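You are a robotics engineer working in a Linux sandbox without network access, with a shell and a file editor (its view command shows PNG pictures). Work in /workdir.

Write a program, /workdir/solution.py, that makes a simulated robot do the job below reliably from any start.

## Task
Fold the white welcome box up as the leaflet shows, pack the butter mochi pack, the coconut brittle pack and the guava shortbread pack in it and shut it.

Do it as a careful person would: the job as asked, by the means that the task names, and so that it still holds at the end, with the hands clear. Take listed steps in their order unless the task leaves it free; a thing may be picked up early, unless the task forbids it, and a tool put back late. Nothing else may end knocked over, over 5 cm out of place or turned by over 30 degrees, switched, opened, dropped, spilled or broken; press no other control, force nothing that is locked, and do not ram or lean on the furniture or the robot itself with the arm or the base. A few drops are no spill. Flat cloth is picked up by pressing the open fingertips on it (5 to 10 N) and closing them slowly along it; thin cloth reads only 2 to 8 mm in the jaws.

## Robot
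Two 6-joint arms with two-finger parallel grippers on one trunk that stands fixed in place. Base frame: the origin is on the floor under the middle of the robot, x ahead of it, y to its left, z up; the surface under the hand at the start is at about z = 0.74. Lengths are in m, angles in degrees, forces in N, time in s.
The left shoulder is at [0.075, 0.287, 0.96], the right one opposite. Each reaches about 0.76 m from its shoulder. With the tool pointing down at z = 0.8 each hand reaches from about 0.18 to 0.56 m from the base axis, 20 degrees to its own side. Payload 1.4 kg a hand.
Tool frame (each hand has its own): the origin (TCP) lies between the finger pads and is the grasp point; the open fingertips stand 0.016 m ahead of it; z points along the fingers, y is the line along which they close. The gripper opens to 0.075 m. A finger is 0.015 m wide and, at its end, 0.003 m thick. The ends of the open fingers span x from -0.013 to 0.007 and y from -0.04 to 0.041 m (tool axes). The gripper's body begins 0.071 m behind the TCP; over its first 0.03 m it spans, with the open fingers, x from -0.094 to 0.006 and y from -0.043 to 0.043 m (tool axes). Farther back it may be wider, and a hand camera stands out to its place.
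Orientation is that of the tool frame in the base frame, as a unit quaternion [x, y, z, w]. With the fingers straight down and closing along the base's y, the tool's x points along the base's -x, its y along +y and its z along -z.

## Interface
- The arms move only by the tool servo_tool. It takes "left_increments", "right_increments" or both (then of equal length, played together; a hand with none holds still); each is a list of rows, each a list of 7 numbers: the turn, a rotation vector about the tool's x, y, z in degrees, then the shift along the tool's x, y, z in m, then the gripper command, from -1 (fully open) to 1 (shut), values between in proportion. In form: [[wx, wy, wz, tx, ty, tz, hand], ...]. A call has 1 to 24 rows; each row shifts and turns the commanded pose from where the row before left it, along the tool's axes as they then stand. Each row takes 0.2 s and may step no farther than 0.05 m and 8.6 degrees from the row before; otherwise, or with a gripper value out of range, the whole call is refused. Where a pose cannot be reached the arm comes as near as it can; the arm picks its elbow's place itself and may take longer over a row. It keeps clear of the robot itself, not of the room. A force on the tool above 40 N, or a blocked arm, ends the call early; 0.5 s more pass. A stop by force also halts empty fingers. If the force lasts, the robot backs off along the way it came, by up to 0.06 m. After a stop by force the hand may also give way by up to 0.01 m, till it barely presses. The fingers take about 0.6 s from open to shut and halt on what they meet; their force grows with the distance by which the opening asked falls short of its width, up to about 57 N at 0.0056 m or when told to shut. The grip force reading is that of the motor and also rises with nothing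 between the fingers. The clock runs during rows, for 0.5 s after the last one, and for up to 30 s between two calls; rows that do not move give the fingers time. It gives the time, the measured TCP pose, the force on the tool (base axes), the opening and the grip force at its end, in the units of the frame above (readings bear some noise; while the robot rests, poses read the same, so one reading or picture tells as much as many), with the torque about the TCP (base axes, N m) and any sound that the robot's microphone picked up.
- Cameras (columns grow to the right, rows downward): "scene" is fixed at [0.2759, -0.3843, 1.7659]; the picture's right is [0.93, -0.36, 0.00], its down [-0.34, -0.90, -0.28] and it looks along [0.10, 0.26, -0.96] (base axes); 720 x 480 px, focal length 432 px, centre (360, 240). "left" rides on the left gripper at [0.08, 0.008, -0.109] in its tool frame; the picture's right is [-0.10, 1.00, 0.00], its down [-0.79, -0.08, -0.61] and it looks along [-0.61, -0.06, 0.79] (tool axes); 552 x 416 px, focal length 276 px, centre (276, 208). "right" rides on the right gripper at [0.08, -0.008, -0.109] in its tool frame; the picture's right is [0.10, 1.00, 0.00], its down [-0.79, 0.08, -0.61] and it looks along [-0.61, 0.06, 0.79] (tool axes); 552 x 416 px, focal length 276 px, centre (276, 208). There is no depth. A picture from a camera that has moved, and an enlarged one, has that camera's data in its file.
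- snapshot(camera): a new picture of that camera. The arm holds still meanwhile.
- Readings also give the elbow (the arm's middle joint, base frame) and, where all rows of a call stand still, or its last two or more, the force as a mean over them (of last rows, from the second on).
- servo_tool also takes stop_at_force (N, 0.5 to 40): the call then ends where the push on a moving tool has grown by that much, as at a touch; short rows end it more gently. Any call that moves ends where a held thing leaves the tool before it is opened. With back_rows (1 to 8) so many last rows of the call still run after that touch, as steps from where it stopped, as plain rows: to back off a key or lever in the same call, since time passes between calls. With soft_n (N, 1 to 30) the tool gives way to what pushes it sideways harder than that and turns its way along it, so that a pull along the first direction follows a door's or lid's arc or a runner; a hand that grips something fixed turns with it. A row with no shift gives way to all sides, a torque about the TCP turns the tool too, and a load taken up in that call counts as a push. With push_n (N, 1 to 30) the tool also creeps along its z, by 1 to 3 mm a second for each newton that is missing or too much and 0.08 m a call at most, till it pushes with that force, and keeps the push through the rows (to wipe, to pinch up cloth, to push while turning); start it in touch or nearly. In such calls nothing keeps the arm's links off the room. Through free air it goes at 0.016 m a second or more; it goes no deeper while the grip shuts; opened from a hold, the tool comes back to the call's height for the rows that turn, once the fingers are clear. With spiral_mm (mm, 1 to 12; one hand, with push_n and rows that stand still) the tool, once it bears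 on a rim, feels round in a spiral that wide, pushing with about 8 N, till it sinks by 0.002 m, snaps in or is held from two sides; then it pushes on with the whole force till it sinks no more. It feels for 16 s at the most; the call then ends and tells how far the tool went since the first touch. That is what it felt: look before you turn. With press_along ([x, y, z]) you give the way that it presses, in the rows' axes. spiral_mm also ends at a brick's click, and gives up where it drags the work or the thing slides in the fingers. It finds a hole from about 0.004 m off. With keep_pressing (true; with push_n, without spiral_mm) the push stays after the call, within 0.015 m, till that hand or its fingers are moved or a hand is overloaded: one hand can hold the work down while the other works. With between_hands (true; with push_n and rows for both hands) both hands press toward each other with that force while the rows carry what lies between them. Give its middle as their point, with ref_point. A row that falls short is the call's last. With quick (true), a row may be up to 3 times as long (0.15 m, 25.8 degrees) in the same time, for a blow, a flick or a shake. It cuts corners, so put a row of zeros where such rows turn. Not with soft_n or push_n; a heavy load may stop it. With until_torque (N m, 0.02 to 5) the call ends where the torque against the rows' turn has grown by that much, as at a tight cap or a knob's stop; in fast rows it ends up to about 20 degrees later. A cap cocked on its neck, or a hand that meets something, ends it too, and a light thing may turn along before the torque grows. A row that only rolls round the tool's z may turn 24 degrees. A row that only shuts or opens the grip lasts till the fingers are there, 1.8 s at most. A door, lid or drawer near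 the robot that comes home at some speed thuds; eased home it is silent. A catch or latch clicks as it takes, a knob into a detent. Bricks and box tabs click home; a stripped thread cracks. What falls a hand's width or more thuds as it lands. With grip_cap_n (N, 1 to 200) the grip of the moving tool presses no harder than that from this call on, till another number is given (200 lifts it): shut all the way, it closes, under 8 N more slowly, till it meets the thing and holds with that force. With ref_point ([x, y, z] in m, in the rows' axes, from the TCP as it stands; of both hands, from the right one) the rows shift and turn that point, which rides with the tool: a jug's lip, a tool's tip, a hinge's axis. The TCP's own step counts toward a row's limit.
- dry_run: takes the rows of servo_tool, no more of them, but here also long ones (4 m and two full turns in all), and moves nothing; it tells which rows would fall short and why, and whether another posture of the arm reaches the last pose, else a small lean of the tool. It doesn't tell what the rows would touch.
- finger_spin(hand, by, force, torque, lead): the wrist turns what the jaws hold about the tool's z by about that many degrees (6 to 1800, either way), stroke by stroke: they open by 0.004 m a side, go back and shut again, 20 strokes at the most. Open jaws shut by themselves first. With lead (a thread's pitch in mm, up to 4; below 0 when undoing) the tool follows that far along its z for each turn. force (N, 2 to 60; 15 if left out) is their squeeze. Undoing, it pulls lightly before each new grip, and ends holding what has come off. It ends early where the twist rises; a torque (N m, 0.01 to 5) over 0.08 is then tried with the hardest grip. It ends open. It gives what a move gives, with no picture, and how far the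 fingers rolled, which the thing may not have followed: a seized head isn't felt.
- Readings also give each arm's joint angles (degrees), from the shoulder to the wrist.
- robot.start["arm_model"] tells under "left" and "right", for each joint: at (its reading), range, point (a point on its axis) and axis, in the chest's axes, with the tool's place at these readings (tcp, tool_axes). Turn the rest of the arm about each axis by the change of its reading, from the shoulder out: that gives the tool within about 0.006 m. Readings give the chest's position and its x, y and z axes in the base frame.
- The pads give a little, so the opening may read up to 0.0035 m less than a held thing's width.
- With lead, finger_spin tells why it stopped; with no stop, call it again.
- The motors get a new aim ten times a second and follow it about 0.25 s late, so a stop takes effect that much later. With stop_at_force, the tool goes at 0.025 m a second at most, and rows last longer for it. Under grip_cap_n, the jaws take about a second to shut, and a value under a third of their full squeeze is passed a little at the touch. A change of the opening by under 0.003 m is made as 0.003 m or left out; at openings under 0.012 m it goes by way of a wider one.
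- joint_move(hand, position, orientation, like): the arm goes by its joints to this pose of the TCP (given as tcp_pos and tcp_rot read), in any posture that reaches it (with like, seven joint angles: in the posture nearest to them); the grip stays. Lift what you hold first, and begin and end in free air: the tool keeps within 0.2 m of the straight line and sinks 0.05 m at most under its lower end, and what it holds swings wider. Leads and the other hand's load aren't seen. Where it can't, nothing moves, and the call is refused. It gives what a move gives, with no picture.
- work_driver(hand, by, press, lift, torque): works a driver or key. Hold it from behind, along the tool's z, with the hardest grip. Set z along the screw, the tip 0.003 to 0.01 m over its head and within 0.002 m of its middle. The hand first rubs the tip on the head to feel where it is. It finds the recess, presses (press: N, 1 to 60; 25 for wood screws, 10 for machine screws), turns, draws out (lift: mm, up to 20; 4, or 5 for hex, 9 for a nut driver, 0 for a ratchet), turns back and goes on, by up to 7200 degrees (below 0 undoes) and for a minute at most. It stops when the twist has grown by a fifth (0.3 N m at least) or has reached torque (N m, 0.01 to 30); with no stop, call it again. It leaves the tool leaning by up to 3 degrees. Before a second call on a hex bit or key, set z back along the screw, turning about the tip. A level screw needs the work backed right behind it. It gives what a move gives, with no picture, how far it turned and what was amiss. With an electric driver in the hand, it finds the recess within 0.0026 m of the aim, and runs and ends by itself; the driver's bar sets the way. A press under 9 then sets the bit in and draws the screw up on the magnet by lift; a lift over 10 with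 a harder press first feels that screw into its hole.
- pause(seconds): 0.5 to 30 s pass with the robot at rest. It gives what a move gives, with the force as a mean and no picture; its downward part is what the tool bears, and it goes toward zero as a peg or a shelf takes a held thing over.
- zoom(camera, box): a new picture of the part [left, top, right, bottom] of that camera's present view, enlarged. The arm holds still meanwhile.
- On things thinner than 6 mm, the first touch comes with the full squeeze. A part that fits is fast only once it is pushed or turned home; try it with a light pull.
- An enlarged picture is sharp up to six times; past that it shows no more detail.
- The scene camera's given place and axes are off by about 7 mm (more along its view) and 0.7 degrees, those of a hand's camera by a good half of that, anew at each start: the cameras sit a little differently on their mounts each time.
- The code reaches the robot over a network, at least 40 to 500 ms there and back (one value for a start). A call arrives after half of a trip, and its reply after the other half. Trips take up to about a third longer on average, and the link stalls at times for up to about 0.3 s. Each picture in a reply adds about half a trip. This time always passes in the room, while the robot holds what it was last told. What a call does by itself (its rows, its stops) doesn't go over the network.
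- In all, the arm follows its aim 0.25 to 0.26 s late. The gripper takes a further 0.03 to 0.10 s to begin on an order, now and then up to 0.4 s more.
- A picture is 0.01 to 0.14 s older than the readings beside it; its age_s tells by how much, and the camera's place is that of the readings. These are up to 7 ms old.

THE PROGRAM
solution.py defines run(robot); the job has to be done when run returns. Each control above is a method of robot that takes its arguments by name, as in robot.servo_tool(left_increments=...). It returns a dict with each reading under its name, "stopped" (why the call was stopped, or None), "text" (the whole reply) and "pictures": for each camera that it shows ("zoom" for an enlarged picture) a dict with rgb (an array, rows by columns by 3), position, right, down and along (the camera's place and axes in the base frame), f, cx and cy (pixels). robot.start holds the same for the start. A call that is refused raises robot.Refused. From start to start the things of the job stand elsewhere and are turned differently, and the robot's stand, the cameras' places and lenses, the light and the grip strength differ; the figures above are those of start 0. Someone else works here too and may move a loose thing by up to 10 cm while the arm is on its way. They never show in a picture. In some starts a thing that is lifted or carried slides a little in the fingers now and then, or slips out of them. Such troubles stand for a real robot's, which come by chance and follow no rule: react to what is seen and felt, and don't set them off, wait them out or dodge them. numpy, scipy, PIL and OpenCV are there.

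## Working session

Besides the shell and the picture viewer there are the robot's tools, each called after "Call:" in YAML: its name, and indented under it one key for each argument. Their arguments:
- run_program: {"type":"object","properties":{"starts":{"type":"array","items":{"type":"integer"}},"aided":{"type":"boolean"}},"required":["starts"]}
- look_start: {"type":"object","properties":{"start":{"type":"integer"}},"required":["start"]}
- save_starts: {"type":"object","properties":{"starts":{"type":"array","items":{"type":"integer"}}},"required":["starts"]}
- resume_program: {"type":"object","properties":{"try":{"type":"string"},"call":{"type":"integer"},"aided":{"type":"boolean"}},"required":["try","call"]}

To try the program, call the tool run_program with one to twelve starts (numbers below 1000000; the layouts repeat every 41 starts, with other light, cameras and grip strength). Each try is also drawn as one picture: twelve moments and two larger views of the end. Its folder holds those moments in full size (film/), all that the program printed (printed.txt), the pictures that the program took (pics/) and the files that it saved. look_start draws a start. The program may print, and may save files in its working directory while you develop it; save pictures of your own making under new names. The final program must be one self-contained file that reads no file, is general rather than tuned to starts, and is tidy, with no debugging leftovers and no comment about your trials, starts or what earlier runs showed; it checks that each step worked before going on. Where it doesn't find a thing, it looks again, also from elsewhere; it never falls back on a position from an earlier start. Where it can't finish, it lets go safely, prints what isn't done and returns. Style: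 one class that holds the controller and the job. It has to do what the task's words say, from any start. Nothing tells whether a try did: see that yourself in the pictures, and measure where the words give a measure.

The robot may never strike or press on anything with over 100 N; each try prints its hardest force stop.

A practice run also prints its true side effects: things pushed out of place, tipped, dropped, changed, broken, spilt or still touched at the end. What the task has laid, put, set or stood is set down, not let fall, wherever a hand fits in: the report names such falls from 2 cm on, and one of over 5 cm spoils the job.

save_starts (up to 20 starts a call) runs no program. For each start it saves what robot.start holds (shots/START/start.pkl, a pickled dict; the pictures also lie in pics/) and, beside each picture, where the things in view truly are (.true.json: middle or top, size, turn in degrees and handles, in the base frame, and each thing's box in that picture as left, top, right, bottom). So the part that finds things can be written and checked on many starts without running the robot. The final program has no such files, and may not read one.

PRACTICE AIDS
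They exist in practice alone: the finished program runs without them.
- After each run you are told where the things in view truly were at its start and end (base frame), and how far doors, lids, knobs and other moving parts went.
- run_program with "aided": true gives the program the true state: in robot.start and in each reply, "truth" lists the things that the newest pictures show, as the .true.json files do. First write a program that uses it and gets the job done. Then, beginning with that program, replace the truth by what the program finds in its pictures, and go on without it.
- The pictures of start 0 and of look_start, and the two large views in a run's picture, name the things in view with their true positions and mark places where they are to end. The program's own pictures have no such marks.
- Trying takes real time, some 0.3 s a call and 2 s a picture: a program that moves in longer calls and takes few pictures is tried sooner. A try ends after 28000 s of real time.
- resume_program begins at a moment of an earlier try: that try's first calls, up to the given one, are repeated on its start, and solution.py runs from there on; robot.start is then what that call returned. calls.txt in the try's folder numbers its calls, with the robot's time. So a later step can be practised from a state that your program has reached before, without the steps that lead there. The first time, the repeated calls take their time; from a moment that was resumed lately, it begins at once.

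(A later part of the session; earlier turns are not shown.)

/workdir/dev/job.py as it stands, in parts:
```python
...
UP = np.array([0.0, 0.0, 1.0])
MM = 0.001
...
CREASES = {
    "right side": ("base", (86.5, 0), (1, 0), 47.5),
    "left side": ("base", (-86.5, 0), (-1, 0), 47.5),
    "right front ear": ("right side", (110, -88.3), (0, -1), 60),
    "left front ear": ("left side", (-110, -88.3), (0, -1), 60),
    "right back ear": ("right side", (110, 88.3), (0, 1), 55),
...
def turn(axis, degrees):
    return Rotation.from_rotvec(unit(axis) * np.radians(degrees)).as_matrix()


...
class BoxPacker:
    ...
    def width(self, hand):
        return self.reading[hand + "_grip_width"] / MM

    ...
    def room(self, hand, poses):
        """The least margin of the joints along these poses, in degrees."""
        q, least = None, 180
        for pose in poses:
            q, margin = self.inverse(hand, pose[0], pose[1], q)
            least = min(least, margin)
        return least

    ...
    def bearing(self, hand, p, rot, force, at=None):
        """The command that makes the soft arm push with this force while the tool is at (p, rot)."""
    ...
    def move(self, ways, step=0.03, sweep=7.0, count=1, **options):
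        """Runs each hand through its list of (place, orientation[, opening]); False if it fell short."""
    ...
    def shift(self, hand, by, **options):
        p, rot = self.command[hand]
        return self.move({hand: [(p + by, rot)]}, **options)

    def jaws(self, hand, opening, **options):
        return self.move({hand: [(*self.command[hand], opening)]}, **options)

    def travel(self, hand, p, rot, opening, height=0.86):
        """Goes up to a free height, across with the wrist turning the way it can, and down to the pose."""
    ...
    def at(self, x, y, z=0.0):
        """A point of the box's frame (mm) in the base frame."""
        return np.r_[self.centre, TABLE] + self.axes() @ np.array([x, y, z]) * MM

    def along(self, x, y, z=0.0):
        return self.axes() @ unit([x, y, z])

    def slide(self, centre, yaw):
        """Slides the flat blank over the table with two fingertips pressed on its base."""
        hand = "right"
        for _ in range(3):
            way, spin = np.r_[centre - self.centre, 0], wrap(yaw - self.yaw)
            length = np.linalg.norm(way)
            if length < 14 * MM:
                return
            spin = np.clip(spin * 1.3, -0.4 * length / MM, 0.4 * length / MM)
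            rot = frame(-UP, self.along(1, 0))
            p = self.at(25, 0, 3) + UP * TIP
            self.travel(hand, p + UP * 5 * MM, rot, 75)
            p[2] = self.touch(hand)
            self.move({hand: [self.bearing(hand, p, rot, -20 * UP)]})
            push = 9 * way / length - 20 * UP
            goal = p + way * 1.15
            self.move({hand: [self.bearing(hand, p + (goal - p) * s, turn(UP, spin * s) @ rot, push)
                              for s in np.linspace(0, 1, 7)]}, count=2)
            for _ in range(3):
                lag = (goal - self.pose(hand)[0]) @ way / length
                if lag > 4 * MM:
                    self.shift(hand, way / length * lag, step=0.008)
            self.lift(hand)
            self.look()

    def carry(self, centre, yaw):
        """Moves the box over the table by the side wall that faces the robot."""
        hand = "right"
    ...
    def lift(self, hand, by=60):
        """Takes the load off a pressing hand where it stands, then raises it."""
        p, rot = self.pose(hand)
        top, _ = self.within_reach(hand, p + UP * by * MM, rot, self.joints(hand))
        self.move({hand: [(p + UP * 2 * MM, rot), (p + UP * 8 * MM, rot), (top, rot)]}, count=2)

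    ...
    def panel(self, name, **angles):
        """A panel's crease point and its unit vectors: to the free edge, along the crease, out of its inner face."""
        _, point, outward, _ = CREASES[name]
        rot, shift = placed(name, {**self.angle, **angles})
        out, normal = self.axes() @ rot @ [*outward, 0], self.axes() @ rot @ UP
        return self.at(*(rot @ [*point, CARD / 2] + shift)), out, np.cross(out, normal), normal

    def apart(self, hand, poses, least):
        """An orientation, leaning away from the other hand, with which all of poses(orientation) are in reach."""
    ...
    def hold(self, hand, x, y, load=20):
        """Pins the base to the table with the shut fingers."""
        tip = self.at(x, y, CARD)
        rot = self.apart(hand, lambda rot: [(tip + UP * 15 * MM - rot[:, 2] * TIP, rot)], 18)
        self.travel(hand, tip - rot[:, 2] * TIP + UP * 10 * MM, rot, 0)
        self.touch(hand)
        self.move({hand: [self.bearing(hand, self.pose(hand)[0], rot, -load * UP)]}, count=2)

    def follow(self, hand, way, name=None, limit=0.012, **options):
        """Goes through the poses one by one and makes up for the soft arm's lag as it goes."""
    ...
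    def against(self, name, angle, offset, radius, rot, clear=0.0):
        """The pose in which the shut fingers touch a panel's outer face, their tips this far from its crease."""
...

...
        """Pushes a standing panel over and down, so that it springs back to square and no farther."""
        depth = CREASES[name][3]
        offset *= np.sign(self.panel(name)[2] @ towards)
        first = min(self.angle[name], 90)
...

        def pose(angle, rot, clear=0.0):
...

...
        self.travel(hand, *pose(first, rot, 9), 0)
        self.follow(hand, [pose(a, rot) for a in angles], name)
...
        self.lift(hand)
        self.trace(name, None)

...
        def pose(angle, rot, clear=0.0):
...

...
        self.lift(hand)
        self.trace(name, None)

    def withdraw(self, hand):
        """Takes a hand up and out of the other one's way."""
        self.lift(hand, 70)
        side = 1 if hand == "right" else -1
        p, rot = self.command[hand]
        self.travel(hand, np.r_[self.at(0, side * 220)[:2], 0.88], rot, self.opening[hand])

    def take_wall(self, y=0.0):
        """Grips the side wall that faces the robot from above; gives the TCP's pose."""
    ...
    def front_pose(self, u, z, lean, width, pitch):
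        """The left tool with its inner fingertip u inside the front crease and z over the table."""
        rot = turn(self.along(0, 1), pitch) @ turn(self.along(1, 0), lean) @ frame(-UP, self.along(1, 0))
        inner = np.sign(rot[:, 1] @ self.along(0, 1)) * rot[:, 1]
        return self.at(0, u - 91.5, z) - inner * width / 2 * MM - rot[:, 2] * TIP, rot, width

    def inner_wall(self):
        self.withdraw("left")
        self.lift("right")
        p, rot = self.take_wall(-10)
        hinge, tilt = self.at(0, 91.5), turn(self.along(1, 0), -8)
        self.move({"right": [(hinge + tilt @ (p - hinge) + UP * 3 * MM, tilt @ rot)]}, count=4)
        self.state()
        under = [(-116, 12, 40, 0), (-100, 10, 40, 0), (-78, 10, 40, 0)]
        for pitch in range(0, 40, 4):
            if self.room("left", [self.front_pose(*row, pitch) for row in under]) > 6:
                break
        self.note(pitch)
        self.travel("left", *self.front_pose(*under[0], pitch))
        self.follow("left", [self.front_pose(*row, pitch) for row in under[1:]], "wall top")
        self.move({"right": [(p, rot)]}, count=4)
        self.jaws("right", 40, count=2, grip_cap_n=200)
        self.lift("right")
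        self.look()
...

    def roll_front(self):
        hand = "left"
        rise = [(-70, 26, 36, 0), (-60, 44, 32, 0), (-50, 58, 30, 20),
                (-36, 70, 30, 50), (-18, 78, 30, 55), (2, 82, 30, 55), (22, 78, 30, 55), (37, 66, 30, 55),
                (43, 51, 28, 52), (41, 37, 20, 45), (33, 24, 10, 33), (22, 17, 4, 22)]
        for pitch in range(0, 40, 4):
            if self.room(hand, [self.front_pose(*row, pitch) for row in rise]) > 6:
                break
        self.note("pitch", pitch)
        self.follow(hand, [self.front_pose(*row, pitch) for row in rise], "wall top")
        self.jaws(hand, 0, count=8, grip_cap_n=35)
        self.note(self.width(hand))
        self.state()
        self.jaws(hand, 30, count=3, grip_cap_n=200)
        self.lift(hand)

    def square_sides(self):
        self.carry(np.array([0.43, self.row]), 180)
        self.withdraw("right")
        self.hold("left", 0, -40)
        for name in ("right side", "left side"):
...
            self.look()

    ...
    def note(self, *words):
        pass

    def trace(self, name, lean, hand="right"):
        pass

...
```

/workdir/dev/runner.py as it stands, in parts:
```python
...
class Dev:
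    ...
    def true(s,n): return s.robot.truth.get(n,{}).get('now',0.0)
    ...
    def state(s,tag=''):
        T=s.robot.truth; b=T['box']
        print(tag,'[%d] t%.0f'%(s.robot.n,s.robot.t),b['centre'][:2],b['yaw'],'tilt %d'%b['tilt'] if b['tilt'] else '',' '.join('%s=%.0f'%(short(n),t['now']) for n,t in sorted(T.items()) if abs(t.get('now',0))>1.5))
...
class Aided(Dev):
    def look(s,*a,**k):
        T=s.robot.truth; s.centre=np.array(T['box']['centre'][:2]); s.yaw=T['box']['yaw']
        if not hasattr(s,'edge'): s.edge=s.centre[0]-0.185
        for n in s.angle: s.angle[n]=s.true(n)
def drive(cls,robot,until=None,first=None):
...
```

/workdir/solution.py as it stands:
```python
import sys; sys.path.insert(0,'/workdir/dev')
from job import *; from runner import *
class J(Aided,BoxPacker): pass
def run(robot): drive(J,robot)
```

```bash
cd /workdir; python3 - <<'E'
s=open('dev/job.py').read()
a=s.index("    def bend_over("); b=s.index("    def withdraw(")
new='''    def bend_over(self, name, hand, over, push, towards, offset=50):
        """Pushes a standing panel over and down, so that it springs back to square and no farther."""
        depth = CREASES[name][3]
        offset *= np.sign(self.panel(name)[2] @ towards)
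        first = min(self.angle[name], 90)
        angles = np.linspace(first, 135, 4)[1:]

        def pose(angle, rot, clear=0.0):
            return self.against(name, angle, offset, depth - np.interp(angle, (70, 135), (18, 9)), rot, clear)

        rot = self.apart(hand, lambda rot: [pose(first, rot, 9)] + [pose(a, rot) for a in angles], 10)
        self.travel(hand, *pose(first, rot, 9), 0)
        self.follow(hand, [pose(a, rot) for a in angles], name)
        for share in (0.2, 0.4, 0.6, 0.8, 1):
            angle = 135 + share * (over - 135)
            normal = self.panel(name, **{name: angle})[3]
            force = normal * (8 + share * (push - 8)) + 4 * normal * [1, 1, 0]
            self.move({hand: [self.bearing(hand, *pose(angle, rot), force)]}, count=2)
            self.trace(name, (pose(angle, rot)[0] - self.pose(hand)[0], 0), hand)
        self.move({hand: [pose(a, rot, 4) for a in (135, 110, 90)]}, count=2)
        self.lift(hand)
        self.trace(name, None)

    def push_in(self, name, hand, offset=0.0):
        """Pushes a side wall upright."""
        def pose(angle, rot, clear=0.0):
            return self.against(name, angle, offset, 30, rot, clear)

        rot = self.apart(hand, lambda rot: [pose(70, rot, 9), pose(100, rot)], 10)
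        self.travel(hand, *pose(70, rot, 9), 0)
        self.follow(hand, [pose(a, rot) for a in (90, 104)], name)
        self.move({hand: [pose(75, rot, 5)]})
        self.lift(hand)
        self.trace(name, None)

'''
s=s[:a]+new+s[b:]
s=s.replace('''self.bend_over(name, "right", 158, self.along(0, 1))''','''self.bend_over(name, "right", 156, 22, self.along(0, 1))''')
s=s.replace('''                self.look()
                self.state()

''','''                self.look()
        self.push_in("left side", "left", 50 * np.sign(self.panel("left side")[2] @ self.along(0, -1)))

''')
a=s.index("    @staticmethod\n    def staple("); b=s.index("    def square_sides(self):")
new='''    def roll_front(self):
        hand = "left"
        rise = [(-70, 26, 36, 0), (-60, 44, 32, 0), (-50, 58, 30, 20),
                (-36, 70, 30, 50), (-18, 78, 30, 55), (2, 82, 30, 55), (22, 78, 30, 55), (37, 66, 30, 55),
                (43, 51, 28, 52), (41, 37, 20, 45), (33, 24, 10, 33), (22, 17, 4, 22)]
        for pitch in range(0, 40, 4):
            if self.room(hand, [self.front_pose(*row, pitch) for row in rise]) > 6:
                break
        self.note("pitch", pitch)
        self.follow(hand, [self.front_pose(*row, pitch) for row in rise], "wall top")
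        self.jaws(hand, 0, count=8, grip_cap_n=35)
        self.note(self.width(hand))
        self.state()
        self.jaws(hand, 30, count=3, grip_cap_n=200)
        self.lift(hand)

'''
s=s[:a]+new+s[b:]
s=s.replace('''        self.look()
        self.hold("right", 0, 45, 26)''','''        self.look()
        self.hold("right", 0, 45, 28)''')
open('dev/job.py','w').write(s)
E
```

```text
(no output)
```

Call:
resume_program:
  try: "runs/029_start5"
  call: 260
  aided: true

```text
start 5: the program ran to its end; ended at 552 s after 161 calls; force stops 0; side effects: wb box is still touched; wb box inner is still touched; picture: runs/048_start5/film.png
truly, at the start (base frame, m): white welcome box middle [0.519, -0.19, 0.741], turned 170.0 degrees; butter mochi pack middle [0.431, 0.134, 0.751], turned 91.0 degrees; white welcome box inside top [0.519, -0.191, 0.743], turned 170.0 degrees; coconut brittle pack middle [0.577, 0.183, 0.749], turned -99.0 degrees; guava shortbread pack middle [0.583, 0.083, 0.75], turned -98.0 degrees; white welcome box right side middle [0.41, -0.171, 0.741], turned to 0.0 degrees (shut 90.0, open 0.0); white welcome box right front ear middle [0.43, -0.056, 0.741], turned to -0.0 degrees (shut 90.0, open 0.0); white welcome box inner wall middle [0.547, -0.022, 0.741], turned to 0.0 degrees (shut 90.0, open 0.0); white welcome box right back ear middle [0.391, -0.285, 0.741], turned to 0.0 degrees (shut 90.0, open 0.0); white welcome box wall top middle [0.543, -0.049, 0.741], turned to -0.0 degrees (shut 90.0, open 0.0); white welcome box front wall middle [0.538, -0.076, 0.741], turned to -0.0 degrees (shut 90.0, open 0.0); white welcome box back wall middle [0.5, -0.304, 0.741], turned to -0.0 degrees (shut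 90.0, open 0.0); white welcome box right lid wing middle [0.382, -0.399, 0.741], turned to 0.0 degrees (shut 90.0, open 0.0); white welcome box left front ear middle [0.648, -0.092, 0.741], turned to -0.0 degrees (shut 90.0, open 0.0)
truly, at the end (base frame, m): white welcome box middle [0.428, -0.196, 0.741], turned -177.0 degrees; butter mochi pack middle [0.431, 0.134, 0.751], turned 91.0 degrees; white welcome box inside top [0.428, -0.198, 0.743], turned -177.0 degrees; coconut brittle pack middle [0.577, 0.183, 0.749], turned -99.0 degrees; guava shortbread pack middle [0.583, 0.083, 0.75], turned -98.0 degrees; white welcome box inner wall middle [0.423, -0.099, 0.8], turned to 34.6 degrees (shut 90.0, open 0.0); white welcome box wall top middle [0.421, -0.078, 0.784], turned to 58.5 degrees (shut 90.0, open 0.0); white welcome box front wall middle [0.422, -0.09, 0.761], turned to 54.6 degrees (shut 90.0, open 0.0); white welcome box back wall middle [0.435, -0.311, 0.742], turned to 0.0 degrees (shut 90.0, open 0.0); white welcome box left back ear middle [0.493, -0.282, 0.766], turned to 87.7 degrees (shut 90.0, open 0.0); white welcome box right back ear middle [0.372, -0.29, 0.767], turned to 84.0 degrees (shut 90.0, open 0.0); white welcome box right front ear middle [0.364, -0.108, 0.768], turned to 84.4 degrees (shut 90.0, open 0.0); white welcome box left front ear middle [0.481, -0.103, 0.766], turned to 87.0 degrees (shut 90.0, open 0.0); white welcome box right side middle [0.34, -0.201, 0.766], turned to 85.5 degrees (shut 90.0, open 0.0); white welcome box left side middle [0.515, -0.191, 0.766], turned to 89.3 degrees (shut 90.0, open 0.0); white welcome box lid middle [0.441, -0.422, 0.742], turned to -0.1 degrees (shut 90.0, open 0.0)
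truly, parts that move: white welcome box right side turns from 90 (shut) to 0 (open) degrees: 0 at the start, 0 to 153.3 on the way, 85.5 at the end; white welcome box right front ear turns from 90 (shut) to 0 (open) degrees: -0 at the start, -50.9 to 147.2 on the way, 84.4 at the end; white welcome box inner wall turns from 90 (shut) to 0 (open) degrees: 0 at the start, 0 to 62.9 on the way, 34.6 at the end; white welcome box right back ear turns from 90 (shut) to 0 (open) degrees: 0 at the start, -50.8 to 158.9 on the way, 84 at the end; white welcome box wall top turns from 90 (shut) to 0 (open) degrees: -0 at the start, -0 to 98.2 on the way, 58.5 at the end; white welcome box front wall turns from 90 (shut) to 0 (open) degrees: -0 at the start, -0 to 90.6 on the way, 54.6 at the end; white welcome box back wall turns from 90 (shut) to 0 (open) degrees: -0 at the start, -0.3 to 3.9 on the way, 0 at the end; white welcome box right lid wing turns from 90 (shut) to 0 (open) degrees: 0 at the start, 0 to 0 on the way, 0 at the end
84(0) e7 F6<0,0,0>; 105(0) e5 F8; 125(0) e7 F10; 137(0) e3 F12; 140(0) e2 F11; 144(0) e2 F15; 148(0) e3 F16; 153(0) e3 F15; | rest 85 
90(0) e5 F11; 100(0) e8 F11; 127(0) e4 F7; 139(0) e4 F9; 145(0) e6 F14; 149(0) e6 F14; 156(0) e8 F12; 160(0) e10 F16; | rest 89 
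== square_sides [305] t402 [0.431, -0.18] -178.0  lbe=-36 lfe=-36 ls=89 rbe=-26 rfe=-26 rs=85
-13(83) e2 F5; 10(83) e2 F6; 33(83) e2 F5; 57(82) e1 F5; 79(83) e2 F5; 102(83) e1 F6; 129(83) e1 F2; 153(82) e1 F6; 156(81) e1 F5; 159(81) e1 F4; | rest 84 
-21(89) e3 F13; 4(89) e1 F6; 25(89) e1 F9; 45(89) e3 F9; 71(89) e2 F7; 90(89) e2 F8; 121(92) e2 F7; 153(94) e4 F8; 165(88) e1 F6; 164(86) e1 F6; | rest 88 
-9(77) e0 F5; 8(77) e2 F6; 34(79) e1 F7; 56(79) e3 F9; 73(80) e2 F10; 94(80) e2 F11; 114(80) e1 F12; 143(80) e1 F11; 146(80) e1 F10; 147(80) e0 F4; | rest 78 
-27(82) e1 F11; -0(82) e2 F9; 24(82) e1 F7; 43(82) e2 F6; 62(83) e3 F6; 85(83) e2 F7; 112(83) e2 F9; 147(83) e3 F11; 164(82) e1 F9; 163(82) e1 F5; | rest 86 
89(0) e3 F13; 92(0) e8 F11; | rest 89 
== ears [379] t494 [0.43, -0.18] -178.0  lbe=88 lfe=86 ls=89 rbe=84 rfe=78 rs=80
 [385] t508 [0.431, -0.178] -175.0 tilt 7 bw=4 lbe=88 lfe=86 ls=89 rbe=84 rfe=78 rs=89
   0
0,-0,0 s89,89 e78,86 d3 F5<0,2,3>;
1,-0,0 s89,89 e78,86 d4 F5<-2,-8,-1>;
== inner_wall [405] t533 [0.428, -0.195] -177.0  fw=4 lbe=88 lfe=86 ls=89 rbe=84 rfe=78 rs=86 wt=2
   pitch 12
6,5,4 s86,89 e78,86 d22 F10<-1,-10,-1>;
1,37,19 s86,89 e78,86 d9 F7;
16,52,15 s86,89 e78,86 d3 F5;
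29,55,14 s86,89 e78,86 d3 F4;
48,50,12 s83,89 e81,86 d4 F8;
65,49,12 s81,88 e84,87 d4 F3;
81,49,12 s81,88 e88,89 d5 F10;
91,58,15 s83,88 e98,90 d5 F11;
90,79,16 s88,89 e96,90 d6 F11;
90,95,16 s90,90 e94,90 d7 F11;
90,98,34 s90,90 e92,90 d9 F7;
90,98,58 s90,90 e91,90 d9 F12;
   19.599999999999998
 [418] t548 [0.428, -0.196] -177.0  fw=89 iw=63 lbe=88 lfe=90 ls=90 rbe=84 rfe=90 rs=90 wt=96
 >>419 left : row 1 (row 1: the arm can't take that pose from this posture; short by 0.0 m and 4.0 degrees)
== roll_front [421] t552 [0.428, -0.196] -177.0  fw=55 iw=35 lbe=88 lfe=87 ls=89 rbe=84 rfe=84 rs=86 wt=58
```

```bash
cd /workdir; python3 - <<'E'
s=open('dev/job.py').read()
a=s.index("    def inner_wall(self):"); b=s.index("    def square_sides(self):")
new='''    def front_way(self, rows):
        """The left tool's poses for rows of front_pose, pitched outward as far as the arm needs to reach them."""
        for pitch in range(0, 44, 4):
            way = [self.front_pose(*row, pitch) for row in rows]
            if self.room("left", way) > 7:
                break
        self.note("pitch", pitch)
        return way

    def inner_wall(self):
        self.withdraw("left")
        self.lift("right")
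        p, rot = self.take_wall(-10)
        hinge, tilt = self.at(0, 91.5), turn(self.along(1, 0), -13)
        self.move({"right": [(hinge + tilt @ (p - hinge) + UP * 3 * MM, tilt @ rot)]}, count=5)
        self.state()
        way = self.front_way([(-114, 36, 55, 0), (-90, 35, 55, 0), (-68, 35, 55, 0)])
        self.travel("left", *way[0])
        self.follow("left", way[1:], "wall top")
        self.move({"right": [(p, rot)]}, count=5)
        self.jaws("right", 40, count=2, grip_cap_n=200)
        self.lift("right")
        self.look()
        self.hold("right", 0, 45, 28)

    def roll_front(self):
        hand = "left"
        way = self.front_way([(-62, 48, 48, 0), (-52, 60, 40, 20), (-36, 71, 33, 50), (-18, 78, 30, 55), (2, 82, 30, 55),
                              (22, 78, 30, 55), (40, 66, 30, 54), (48, 51, 28, 49), (46, 39, 20, 44), (40, 28, 12, 37),
                              (34, 18, 6, 31), (32, 10, 2, 29)])
        self.follow(hand, way, "wall top")
        for cap in (35, 45, 200):
            self.jaws(hand, 0, count=8, grip_cap_n=cap)
            self.note(self.width(hand), self.reading["left_grip_force"])
            self.state()
        self.jaws(hand, 30, count=3, grip_cap_n=200)
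        self.lift(hand)

'''
s=s[:a]+new+s[b:]
open('dev/job.py','w').write(s)
E
```

```text
(no output)
```

Call:
resume_program:
  try: "runs/048_start5"
  call: 379
  aided: true

```text
start 5: the program ran to its end; ended at 558 s after 45 calls; force stops 0; side effects: wb box is still touched; picture: runs/049_start5/film.png
truly, at the start (base frame, m): white welcome box middle [0.519, -0.19, 0.741], turned 170.0 degrees; butter mochi pack middle [0.431, 0.134, 0.751], turned 91.0 degrees; white welcome box inside top [0.519, -0.191, 0.743], turned 170.0 degrees; coconut brittle pack middle [0.577, 0.183, 0.749], turned -99.0 degrees; guava shortbread pack middle [0.583, 0.083, 0.75], turned -98.0 degrees; white welcome box right side middle [0.41, -0.171, 0.741], turned to 0.0 degrees (shut 90.0, open 0.0); white welcome box right front ear middle [0.43, -0.056, 0.741], turned to -0.0 degrees (shut 90.0, open 0.0); white welcome box inner wall middle [0.547, -0.022, 0.741], turned to 0.0 degrees (shut 90.0, open 0.0); white welcome box right back ear middle [0.391, -0.285, 0.741], turned to 0.0 degrees (shut 90.0, open 0.0); white welcome box wall top middle [0.543, -0.049, 0.741], turned to -0.0 degrees (shut 90.0, open 0.0); white welcome box front wall middle [0.538, -0.076, 0.741], turned to -0.0 degrees (shut 90.0, open 0.0); white welcome box back wall middle [0.5, -0.304, 0.741], turned to -0.0 degrees (shut 90.0, open 0.0); white welcome box right lid wing middle [0.382, -0.399, 0.741], turned to 0.0 degrees (shut 90.0, open 0.0); white welcome box left front ear middle [0.648, -0.092, 0.741], turned to -0.0 degrees (shut 90.0, open 0.0)
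truly, at the end (base frame, m): white welcome box middle [0.434, -0.199, 0.741], turned -177.0 degrees; butter mochi pack middle [0.431, 0.134, 0.751], turned 91.0 degrees; white welcome box inside top [0.434, -0.201, 0.743], turned -177.0 degrees; coconut brittle pack middle [0.577, 0.183, 0.749], turned -99.0 degrees; guava shortbread pack middle [0.583, 0.083, 0.75], turned -98.0 degrees; white welcome box inner wall middle [0.429, -0.099, 0.796], turned to 70.0 degrees (shut 90.0, open 0.0); white welcome box wall top middle [0.428, -0.077, 0.783], turned to 33.6 degrees (shut 90.0, open 0.0); white welcome box back wall middle [0.44, -0.315, 0.742], turned to 0.0 degrees (shut 90.0, open 0.0); white welcome box front wall middle [0.429, -0.092, 0.76], turned to 51.6 degrees (shut 90.0, open 0.0); white welcome box right back ear middle [0.378, -0.293, 0.767], turned to 83.9 degrees (shut 90.0, open 0.0); white welcome box left back ear middle [0.499, -0.285, 0.766], turned to 87.5 degrees (shut 90.0, open 0.0); white welcome box right front ear middle [0.37, -0.111, 0.768], turned to 83.8 degrees (shut 90.0, open 0.0); white welcome box left front ear middle [0.488, -0.106, 0.767], turned to 85.9 degrees (shut 90.0, open 0.0); white welcome box right side middle [0.346, -0.204, 0.766], turned to 85.5 degrees (shut 90.0, open 0.0); white welcome box left side middle [0.522, -0.194, 0.766], turned to 87.9 degrees (shut 90.0, open 0.0); white welcome box lid middle [0.446, -0.425, 0.742], turned to -0.0 degrees (shut 90.0, open 0.0)
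truly, parts that move: white welcome box right side turns from 90 (shut) to 0 (open) degrees: 0 at the start, 0 to 153.3 on the way, 85.5 at the end; white welcome box right front ear turns from 90 (shut) to 0 (open) degrees: -0 at the start, -50.9 to 147.2 on the way, 83.8 at the end; white welcome box inner wall turns from 90 (shut) to 0 (open) degrees: 0 at the start, 0 to 119.4 on the way, 70 at the end; white welcome box right back ear turns from 90 (shut) to 0 (open) degrees: 0 at the start, -50.8 to 158.9 on the way, 83.9 at the end; white welcome box wall top turns from 90 (shut) to 0 (open) degrees: -0 at the start, -0 to 60.2 on the way, 33.6 at the end; white welcome box front wall turns from 90 (shut) to 0 (open) degrees: -0 at the start, -0 to 91.5 on the way, 51.6 at the end; white welcome box back wall turns from 90 (shut) to 0 (open) degrees: -0 at the start, -0 to 7.4 on the way, 0 at the end; white welcome box right lid wing turns from 90 (shut) to 0 (open) degrees: 0 at the start, 0 to 0.8 on the way, 0.8 at the end
 [385] t508 [0.431, -0.182] -175.0 tilt 12 bw=7 lbe=88 lfe=86 ls=89 rbe=84 rfe=78 rs=89
   pitch 0
0,-0,0 s89,89 e78,86 d2 F6<0,-2,3>;
1,0,0 s89,89 e78,86 d2 F6<0,-2,0>;
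== inner_wall [406] t534 [0.434, -0.198] -177.0  fw=15 iw=4 lbe=88 lfe=86 ls=89 rbe=84 rfe=78 rs=86 wt=5
   pitch 20
18,15,13 s86,89 e78,86 d11 F8<3,-14,-2>;
38,14,12 s84,89 e79,86 d3 F5;
55,10,7 s82,88 e82,86 d1 F6;
68,8,6 s81,88 e84,88 d2 F7;
86,7,5 s81,88 e89,89 d2 F8;
91,23,11 s81,88 e95,105 d4 F12;
92,52,27 s82,88 e99,114 d5 F17;
91,51,51 s84,88 e98,105 d5 F15;
91,57,63 s86,88 e94,96 d6 F9;
91,59,77 s86,88 e93,92 d8 F11;
90,60,89 s87,88 e92,91 d7 F11;
88,59,97 s87,88 e89,90 d5 F9;
   8.8 35.9
 [419] t549 [0.434, -0.198] -177.0  fw=90 iw=119 lbe=88 lfe=90 ls=88 rbe=84 rfe=90 rs=88 wt=60
   8.8 38.2
 [420] t552 [0.434, -0.198] -177.0  fw=90 iw=119 lbe=88 lfe=90 ls=88 rbe=84 rfe=90 rs=88 wt=60
   8.8 37.8
 [421] t554 [0.434, -0.198] -177.0  fw=90 iw=119 lbe=88 lfe=90 ls=88 rbe=84 rfe=90 rs=88 wt=60
== roll_front [424] t558 [0.434, -0.199] -177.0  fw=52 iw=70 lbe=88 lfe=86 ls=88 rbe=84 rfe=84 rs=86 wt=34
```

```bash
cd /workdir; python3 - <<'E'
s=open('dev/job.py').read()
old=s[s.index("        for cap in (35, 45, 200):"):s.index("        self.jaws(hand, 30, count=3, grip_cap_n=200)\n        self.lift(hand)\n\n    def square_sides")]
new='''        self.jaws(hand, 0, count=8, grip_cap_n=35)
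        self.state()
        self.jaws(hand, 0, count=4, grip_cap_n=20)
        self.note(self.width(hand), self.reading["left_grip_force"])
        self.state()
        for _ in range(8):
            self.shift(hand, -UP * 2.5 * MM, count=2)
            self.note(self.pose(hand)[0], self.force(hand), self.true("wall top"), self.true("inner wall"), self.width(hand))
            if self.force(hand)[2] > 28:
                break
        self.state()
'''
s=s.replace(old,new).replace("(34, 18, 6, 31), (32, 10, 2, 29)])","(34, 20, 6, 31), (32, 15, 2, 29)])")
open('dev/job.py','w').write(s)
E
```

```text
(no output)
```

Call:
resume_program:
  try: "runs/049_start5"
  call: 406
  aided: true

```text
start 5: the program ran to its end; ended at 564 s after 25 calls; force stops 0; side effects: wb box is still touched; wb box inner is still touched; picture: runs/050_start5/film.png
truly, at the start (base frame, m): white welcome box middle [0.519, -0.19, 0.741], turned 170.0 degrees; butter mochi pack middle [0.431, 0.134, 0.751], turned 91.0 degrees; white welcome box inside top [0.519, -0.191, 0.743], turned 170.0 degrees; coconut brittle pack middle [0.577, 0.183, 0.749], turned -99.0 degrees; guava shortbread pack middle [0.583, 0.083, 0.75], turned -98.0 degrees; white welcome box right side middle [0.41, -0.171, 0.741], turned to 0.0 degrees (shut 90.0, open 0.0); white welcome box right front ear middle [0.43, -0.056, 0.741], turned to -0.0 degrees (shut 90.0, open 0.0); white welcome box inner wall middle [0.547, -0.022, 0.741], turned to 0.0 degrees (shut 90.0, open 0.0); white welcome box right back ear middle [0.391, -0.285, 0.741], turned to 0.0 degrees (shut 90.0, open 0.0); white welcome box wall top middle [0.543, -0.049, 0.741], turned to -0.0 degrees (shut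 90.0, open 0.0); white welcome box front wall middle [0.538, -0.076, 0.741], turned to -0.0 degrees (shut 90.0, open 0.0); white welcome box back wall middle [0.5, -0.304, 0.741], turned to -0.0 degrees (shut 90.0, open 0.0); white welcome box right lid wing middle [0.382, -0.399, 0.741], turned to 0.0 degrees (shut 90.0, open 0.0); white welcome box left front ear middle [0.648, -0.092, 0.741], turned to -0.0 degrees (shut 90.0, open 0.0)
truly, at the end (base frame, m): white welcome box middle [0.431, -0.207, 0.741], turned -177.0 degrees; butter mochi pack middle [0.431, 0.134, 0.751], turned 91.0 degrees; white welcome box inside top [0.432, -0.208, 0.743], turned -177.0 degrees; coconut brittle pack middle [0.577, 0.183, 0.749], turned -99.0 degrees; guava shortbread pack middle [0.583, 0.083, 0.75], turned -98.0 degrees; white welcome box inner wall middle [0.426, -0.118, 0.794], turned to 73.8 degrees (shut 90.0, open 0.0); white welcome box front wall middle [0.425, -0.104, 0.763], turned to 62.8 degrees (shut 90.0, open 0.0); white welcome box right front ear middle [0.367, -0.12, 0.768], turned to 85.9 degrees (shut 90.0, open 0.0); white welcome box back wall middle [0.438, -0.322, 0.741], turned to -0.0 degrees (shut 90.0, open 0.0); white welcome box left back ear middle [0.497, -0.292, 0.766], turned to 87.5 degrees (shut 90.0, open 0.0); white welcome box right back ear middle [0.376, -0.301, 0.767], turned to 83.8 degrees (shut 90.0, open 0.0); white welcome box left front ear middle [0.484, -0.114, 0.767], turned to 87.1 degrees (shut 90.0, open 0.0); white welcome box left side middle [0.519, -0.202, 0.766], turned to 88.0 degrees (shut 90.0, open 0.0); white welcome box right side middle [0.343, -0.212, 0.766], turned to 85.7 degrees (shut 90.0, open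 0.0); white welcome box lid middle [0.445, -0.433, 0.741], turned to -0.0 degrees (shut 90.0, open 0.0); white welcome box right lid wing middle [0.345, -0.442, 0.742], turned to 0.8 degrees (shut 90.0, open 0.0)
truly, parts that move: white welcome box right side turns from 90 (shut) to 0 (open) degrees: 0 at the start, 0 to 88.8 on the way, 85.7 at the end; white welcome box right front ear turns from 90 (shut) to 0 (open) degrees: -0 at the start, -0 to 98.8 on the way, 85.9 at the end; white welcome box inner wall turns from 90 (shut) to 0 (open) degrees: 0 at the start, 0 to 117 on the way, 73.8 at the end; white welcome box right back ear turns from 90 (shut) to 0 (open) degrees: 0 at the start, 0 to 84.2 on the way, 83.8 at the end; white welcome box wall top turns from 90 (shut) to 0 (open) degrees: -0 at the start, -0 to 62.7 on the way, 36.2 at the end; white welcome box front wall turns from 90 (shut) to 0 (open) degrees: -0 at the start, -0 to 91.5 on the way, 62.8 at the end; white welcome box back wall turns from 90 (shut) to 0 (open) degrees: -0 at the start, -0 to 7.4 on the way, -0 at the end; white welcome box right lid wing turns from 90 (shut) to 0 (open) degrees: 0 at the start, 0 to 0.8 on the way, 0.8 at the end
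   pitch 20
18,15,14 s86,89 e78,86 d11 F8<3,-14,-2>;
39,14,11 s84,89 e79,86 d4 F4;
55,11,7 s82,88 e82,86 d2 F3;
68,9,6 s81,88 e85,88 d2 F7;
86,8,5 s81,88 e89,89 d3 F8;
91,23,11 s81,88 e94,103 d4 F12;
92,53,23 s82,87 e99,114 d6 F15;
91,50,51 s84,88 e98,106 d5 F15;
 >>415 stopped in row 2 (left hand): the held thing left the tool
91,54,66 s85,88 e94,95 d7 F2;
90,59,79 s86,88 e93,91 d6 F9;
90,61,87 s87,88 e91,90 d7 F8<0,-2,0>;
88,61,94 s87,88 e89,90 d5 F9;
 [419] t551 [0.433, -0.201] -177.0  fw=90 iw=117 lbe=88 lfe=90 ls=88 rbe=84 rfe=90 rs=88 wt=63
   8.8 35.2
 [420] t553 [0.433, -0.201] -177.0  fw=90 iw=117 lbe=88 lfe=90 ls=88 rbe=84 rfe=90 rs=88 wt=63
   [ 0.421 -0.12   0.768] [1.5 1.7 4.6] 62.6 117.0 8.8
   [ 0.421 -0.12   0.768] [-5.4 10.2  8. ] 62.6 117.0 8.8
   [ 0.421 -0.12   0.767] [-3.4  8.2  9.1] 62.6 117.0 8.8
   [ 0.421 -0.12   0.767] [ 4.2 -2.  13.8] 62.6 117.0 8.8
   [ 0.421 -0.12   0.766] [ 3.9 -1.2 15.8] 62.6 117.0 8.8
   [ 0.42  -0.12   0.766] [ 3.   0.2 18. ] 62.6 117.0 8.8
   [ 0.421 -0.12   0.765] [ 2.3  0.6 21.1] 62.6 117.0 8.8
   [ 0.42  -0.12   0.764] [ 1.6  1.  23.2] 62.7 117.0 8.8
 [428] t560 [0.433, -0.201] -177.0  fw=90 iw=117 lbe=88 lfe=90 ls=88 rbe=84 rfe=90 rs=88 wt=63
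== roll_front [431] t564 [0.431, -0.207] -177.0  fw=63 iw=74 lbe=88 lfe=87 ls=88 rbe=84 rfe=86 rs=86 wt=36
```

```bash
cd /workdir; python3 - <<'E'
s=open('dev/job.py').read()
a=s.index("    def roll_front(self):"); b=s.index("    def square_sides(self):")
new='''    def roll_front(self):
        hand = "left"
        way = self.front_way([(-64, 46, 48, 0), (-54, 56, 40, 20), (-38, 64, 33, 45), (-20, 70, 30, 45), (0, 74, 30, 45),
                              (18, 70, 30, 40), (26, 58, 30, 28), (24, 49, 30, 24), (24, 47, 30, 24), (36, 50, 30, 37),
                              (44, 47, 26, 44), (44, 38, 20, 42), (40, 27, 12, 37), (35, 17, 6, 32), (33, 9, 2, 30)])
        self.follow(hand, way, "wall top")
        p, rot = self.command[hand]
        self.move({hand: [(p + UP * 2 * MM, rot, 0)]}, count=8)
        self.note(self.width(hand), self.reading["left_grip_force"], self.reading["text"][-300:] if "lick" in self.reading["text"] else "")
        self.state()
        self.jaws(hand, 30, count=3, grip_cap_n=200)
        self.lift(hand)

'''
s=s[:a]+new+s[b:]
open('dev/job.py','w').write(s)
E
```

```text
(no output)
```

Call:
resume_program:
  try: "runs/049_start5"
  call: 406
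  aided: true

```text
start 5: the program ran to its end; ended at 556 s after 19 calls; force stops 0; side effects: wb box is still touched; wb box roll is still touched; wb box inner is still touched; picture: runs/051_start5/film.png
truly, at the start (base frame, m): white welcome box middle [0.519, -0.19, 0.741], turned 170.0 degrees; butter mochi pack middle [0.431, 0.134, 0.751], turned 91.0 degrees; white welcome box inside top [0.519, -0.191, 0.743], turned 170.0 degrees; coconut brittle pack middle [0.577, 0.183, 0.749], turned -99.0 degrees; guava shortbread pack middle [0.583, 0.083, 0.75], turned -98.0 degrees; white welcome box right side middle [0.41, -0.171, 0.741], turned to 0.0 degrees (shut 90.0, open 0.0); white welcome box right front ear middle [0.43, -0.056, 0.741], turned to -0.0 degrees (shut 90.0, open 0.0); white welcome box inner wall middle [0.547, -0.022, 0.741], turned to 0.0 degrees (shut 90.0, open 0.0); white welcome box right back ear middle [0.391, -0.285, 0.741], turned to 0.0 degrees (shut 90.0, open 0.0); white welcome box wall top middle [0.543, -0.049, 0.741], turned to -0.0 degrees (shut 90.0, open 0.0); white welcome box front wall middle [0.538, -0.076, 0.741], turned to -0.0 degrees (shut 90.0, open 0.0); white welcome box back wall middle [0.5, -0.304, 0.741], turned to -0.0 degrees (shut 90.0, open 0.0); white welcome box right lid wing middle [0.382, -0.399, 0.741], turned to 0.0 degrees (shut 90.0, open 0.0); white welcome box left front ear middle [0.648, -0.092, 0.741], turned to -0.0 degrees (shut 90.0, open 0.0)
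truly, at the end (base frame, m): white welcome box middle [0.435, -0.205, 0.741], turned -177.0 degrees; butter mochi pack middle [0.431, 0.134, 0.751], turned 91.0 degrees; white welcome box inside top [0.435, -0.207, 0.743], turned -177.0 degrees; coconut brittle pack middle [0.577, 0.183, 0.749], turned -99.0 degrees; guava shortbread pack middle [0.583, 0.083, 0.75], turned -98.0 degrees; white welcome box wall top middle [0.431, -0.121, 0.792], turned to 8.9 degrees (shut 90.0, open 0.0); white welcome box inner wall middle [0.431, -0.13, 0.818], turned to 1.8 degrees (shut 90.0, open 0.0); white welcome box front wall middle [0.431, -0.117, 0.765], turned to 97.8 degrees (shut 90.0, open 0.0); white welcome box back wall middle [0.44, -0.321, 0.741], turned to 0.0 degrees (shut 90.0, open 0.0); white welcome box right front ear middle [0.359, -0.129, 0.775], turned to 108.5 degrees (shut 90.0, open 0.0); white welcome box right back ear middle [0.366, -0.299, 0.775], turned to 83.8 degrees (shut 90.0, open 0.0); white welcome box left back ear middle [0.51, -0.291, 0.774], turned to 87.5 degrees (shut 90.0, open 0.0); white welcome box left front ear middle [0.503, -0.124, 0.775], turned to 111.0 degrees (shut 90.0, open 0.0); white welcome box right side middle [0.338, -0.209, 0.763], turned to 64.3 degrees (shut 90.0, open 0.0); white welcome box left side middle [0.531, -0.201, 0.764], turned to 66.0 degrees (shut 90.0, open 0.0); white welcome box lid middle [0.445, -0.431, 0.741], turned to -0.0 degrees (shut 90.0, open 0.0)
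truly, parts that move: white welcome box right side turns from 90 (shut) to 0 (open) degrees: 0 at the start, 0 to 85.7 on the way, 64.3 at the end; white welcome box right front ear turns from 90 (shut) to 0 (open) degrees: -0 at the start, -0 to 152 on the way, 108.5 at the end; white welcome box inner wall turns from 90 (shut) to 0 (open) degrees: 0 at the start, 0 to 13.2 on the way, 1.8 at the end; white welcome box right back ear turns from 90 (shut) to 0 (open) degrees: 0 at the start, 0 to 83.9 on the way, 83.8 at the end; white welcome box wall top turns from 90 (shut) to 0 (open) degrees: -0 at the start, -0 to 22.3 on the way, 8.9 at the end; white welcome box front wall turns from 90 (shut) to 0 (open) degrees: -0 at the start, -0 to 110 on the way, 97.8 at the end; white welcome box back wall turns from 90 (shut) to 0 (open) degrees: -0 at the start, -0 to -0 on the way, 0 at the end; white welcome box right lid wing turns from 90 (shut) to 0 (open) degrees: 0 at the start, 0 to 0 on the way, 0 at the end
   pitch 20
15,14,13 s86,89 e78,86 d12 F9<3,-14,-2>;
36,17,11 s85,89 e78,86 d4 F7;
51,14,9 s82,88 e81,86 d4 F6;
64,11,5 s81,88 e84,87 d3 F10;
85,9,4 s80,88 e88,89 d2 F8;
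91,11,2 s80,88 e94,103 d10 F13;
91,6,1 s80,87 e97,114 d19 F17;
91,6,1 s80,87 e96,113 d15 F17;
91,6,1 s80,87 e96,112 d15 F12;
91,6,1 s80,87 e96,112 d23 F18<0,-5,0>;
91,6,1 s80,87 e96,113 d27 F21<1,-2,0>;
92,8,3 s80,87 e97,119 d28 F25;
92,13,7 s80,87 e98,121 d28 F25;
92,22,4 s80,87 e100,132 d26 F23;
 >>421 left : row 1 (row 1: the arm can't take that pose from this posture; short by 0.003 m and 2.0 degree
107,12,1 s66,66 e152,154 d19 F16;
   0.0 38.6 
 [422] t552 [0.435, -0.205] -177.0  fw=106 iw=7 lbe=88 lfe=142 ls=64 rbe=84 rfe=141 rs=64 wt=15
== roll_front [425] t556 [0.435, -0.205] -177.0  fw=98 iw=2 lbe=88 lfe=111 ls=66 rbe=84 rfe=108 rs=64 wt=9
```

```bash
cd /workdir; python3 - <<'E'
s=open('dev/job.py').read()
a=s.index("        way = self.front_way([(-64, 46"); b=s.index("        self.follow(hand, way, \"wall top\")\n        p, rot = self.command[hand]\n        self.move({hand: [(p + UP * 2 * MM, rot, 0)]}")
new='''        way = self.front_way([(-66, 52, 48, 0), (-54, 66, 40, 0), (-36, 78, 33, 0), (-16, 85, 30, 0), (4, 86, 30, 0),
                              (22, 83, 30, 0), (36, 76, 30, 0), (44, 64, 28, 0), (40, 54, 22, 0), (24, 52, 18, 0), (18, 48, 16, 0),
                              (18, 47, 16, 0), (30, 52, 22, 24),
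                              (44, 47, 26, 44), (44, 38, 20, 42), (40, 27, 12, 37), (35, 17, 6, 32), (33, 9, 4, 30)])
'''
s=s[:a]+new+s[b:]
open('dev/job.py','w').write(s)
E
```

```text
(no output)
```

Call:
resume_program:
  try: "runs/049_start5"
  call: 406
  aided: true

```text
start 5: the program ran to its end; ended at 559 s after 22 calls; force stops 0; side effects: wb box is still touched; picture: runs/052_start5/film.png
truly, at the start (base frame, m): white welcome box middle [0.519, -0.19, 0.741], turned 170.0 degrees; butter mochi pack middle [0.431, 0.134, 0.751], turned 91.0 degrees; white welcome box inside top [0.519, -0.191, 0.743], turned 170.0 degrees; coconut brittle pack middle [0.577, 0.183, 0.749], turned -99.0 degrees; guava shortbread pack middle [0.583, 0.083, 0.75], turned -98.0 degrees; white welcome box right side middle [0.41, -0.171, 0.741], turned to 0.0 degrees (shut 90.0, open 0.0); white welcome box right front ear middle [0.43, -0.056, 0.741], turned to -0.0 degrees (shut 90.0, open 0.0); white welcome box inner wall middle [0.547, -0.022, 0.741], turned to 0.0 degrees (shut 90.0, open 0.0); white welcome box right back ear middle [0.391, -0.285, 0.741], turned to 0.0 degrees (shut 90.0, open 0.0); white welcome box wall top middle [0.543, -0.049, 0.741], turned to -0.0 degrees (shut 90.0, open 0.0); white welcome box front wall middle [0.538, -0.076, 0.741], turned to -0.0 degrees (shut 90.0, open 0.0); white welcome box back wall middle [0.5, -0.304, 0.741], turned to -0.0 degrees (shut 90.0, open 0.0); white welcome box right lid wing middle [0.382, -0.399, 0.741], turned to 0.0 degrees (shut 90.0, open 0.0); white welcome box left front ear middle [0.648, -0.092, 0.741], turned to -0.0 degrees (shut 90.0, open 0.0)
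truly, at the end (base frame, m): white welcome box middle [0.434, -0.198, 0.741], turned -177.0 degrees; butter mochi pack middle [0.431, 0.134, 0.751], turned 91.0 degrees; white welcome box inside top [0.434, -0.2, 0.743], turned -177.0 degrees; coconut brittle pack middle [0.577, 0.183, 0.749], turned -99.0 degrees; guava shortbread pack middle [0.583, 0.083, 0.75], turned -98.0 degrees; white welcome box inner wall middle [0.428, -0.087, 0.806], turned to 25.9 degrees (shut 90.0, open 0.0); white welcome box back wall middle [0.44, -0.314, 0.741], turned to 0.0 degrees (shut 90.0, open 0.0); white welcome box right back ear middle [0.378, -0.293, 0.767], turned to 83.9 degrees (shut 90.0, open 0.0); white welcome box left back ear middle [0.499, -0.284, 0.766], turned to 87.6 degrees (shut 90.0, open 0.0); white welcome box wall top middle [0.427, -0.076, 0.782], turned to 42.6 degrees (shut 90.0, open 0.0); white welcome box right side middle [0.346, -0.203, 0.766], turned to 85.5 degrees (shut 90.0, open 0.0); white welcome box front wall middle [0.428, -0.091, 0.76], turned to 49.4 degrees (shut 90.0, open 0.0); white welcome box left side middle [0.521, -0.194, 0.766], turned to 89.3 degrees (shut 90.0, open 0.0); white welcome box right front ear middle [0.37, -0.11, 0.768], turned to 83.3 degrees (shut 90.0, open 0.0); white welcome box left front ear middle [0.487, -0.105, 0.766], turned to 86.6 degrees (shut 90.0, open 0.0); white welcome box lid middle [0.446, -0.424, 0.741], turned to -0.0 degrees (shut 90.0, open 0.0)
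truly, parts that move: white welcome box right side turns from 90 (shut) to 0 (open) degrees: 0 at the start, 0 to 91.8 on the way, 85.5 at the end; white welcome box right front ear turns from 90 (shut) to 0 (open) degrees: -0 at the start, -0 to 100.8 on the way, 83.3 at the end; white welcome box inner wall turns from 90 (shut) to 0 (open) degrees: 0 at the start, 0 to 50.1 on the way, 25.9 at the end; white welcome box right back ear turns from 90 (shut) to 0 (open) degrees: 0 at the start, 0 to 83.9 on the way, 83.9 at the end; white welcome box wall top turns from 90 (shut) to 0 (open) degrees: -0 at the start, -0 to 77.2 on the way, 42.6 at the end; white welcome box front wall turns from 90 (shut) to 0 (open) degrees: -0 at the start, -0 to 91.4 on the way, 49.4 at the end; white welcome box back wall turns from 90 (shut) to 0 (open) degrees: -0 at the start, -0 to -0 on the way, 0 at the end; white welcome box right lid wing turns from 90 (shut) to 0 (open) degrees: 0 at the start, 0 to 0 on the way, 0 at the end
   pitch 16
19,13,12 s86,89 e78,86 d11 F8<3,-14,-2>;
30,22,14 s86,89 e78,86 d4 F5;
53,15,7 s82,88 e82,86 d3 F6;
68,14,6 s81,88 e85,88 d3 F9;
84,13,5 s81,88 e88,89 d3 F10;
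91,19,8 s81,88 e92,91 d3 F13;
91,46,12 s81,88 e98,109 d5 F14;
91,55,22 s83,87 e99,113 d6 F17;
91,55,35 s83,87 e99,108 d11 F9;
89,57,38 s84,87 e96,90 d20 F8;
82,64,38 s85,87 e88,89 d17 F11;
77,67,38 s85,87 e88,88 d14 F10;
65,75,38 s89,89 e88,88 d18 F10;
66,77,38 s90,90 e89,90 d29 F18;
67,77,39 s90,90 e94,95 d32 F24;
67,76,39 s90,91 e97,98 d30 F28;
68,76,40 s91,91 e97,99 d31 F30;
68,74,42 s91,91 e98,100 d36 F37;
   0.0 37.1 
 [425] t555 [0.434, -0.198] -177.0  fw=71 iw=50 lbe=88 lfe=103 ls=92 rbe=84 rfe=101 rs=92 wt=68
== roll_front [428] t559 [0.434, -0.198] -177.0  fw=49 iw=26 lbe=88 lfe=87 ls=89 rbe=84 rfe=83 rs=86 wt=43
```

```bash
cd /workdir; python3 - <<'E'
s=open('dev/job.py').read()
a=s.index("    def roll_front(self):"); b=s.index("    def square_sides(self):")
new='''    def roll_front(self):
        hand = "left"
        way = self.front_way([(-66, 52, 48, 0), (-54, 66, 40, 0), (-36, 78, 33, 20), (-16, 85, 30, 50), (4, 86, 30, 58),
                              (22, 82, 30, 58), (35, 72, 30, 58), (36, 60, 28, 56),
                              (30, 50, 25, 52), (28, 39, 19, 45), (25, 27, 12, 37), (23, 17, 6, 32), (22, 9, 4, 30)])
        self.follow(hand, way[:8], "wall top")
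        self.follow(hand, way[8:], "wall top", limit=0)
        p, rot = self.command[hand]
        self.move({hand: [(p + UP * 2 * MM, rot, 0)]}, count=8)
        self.note(self.width(hand), self.reading["left_grip_force"], self.reading["text"][-300:] if "lick" in self.reading["text"] else "")
        self.state()
        self.jaws(hand, 30, count=3, grip_cap_n=200)
        self.lift(hand)

'''
s=s[:a]+new+s[b:]
open('dev/job.py','w').write(s)
open('solution.py','w').write('''import sys; sys.path.insert(0,'/workdir/dev')
from job import *; from runner import *
class J(Aided,BoxPacker):
    def front_pose(s,u,*a): return super().front_pose(u+0,*a)
def run(robot): drive(J,robot)
''')
E
```

```text
(no output)
```

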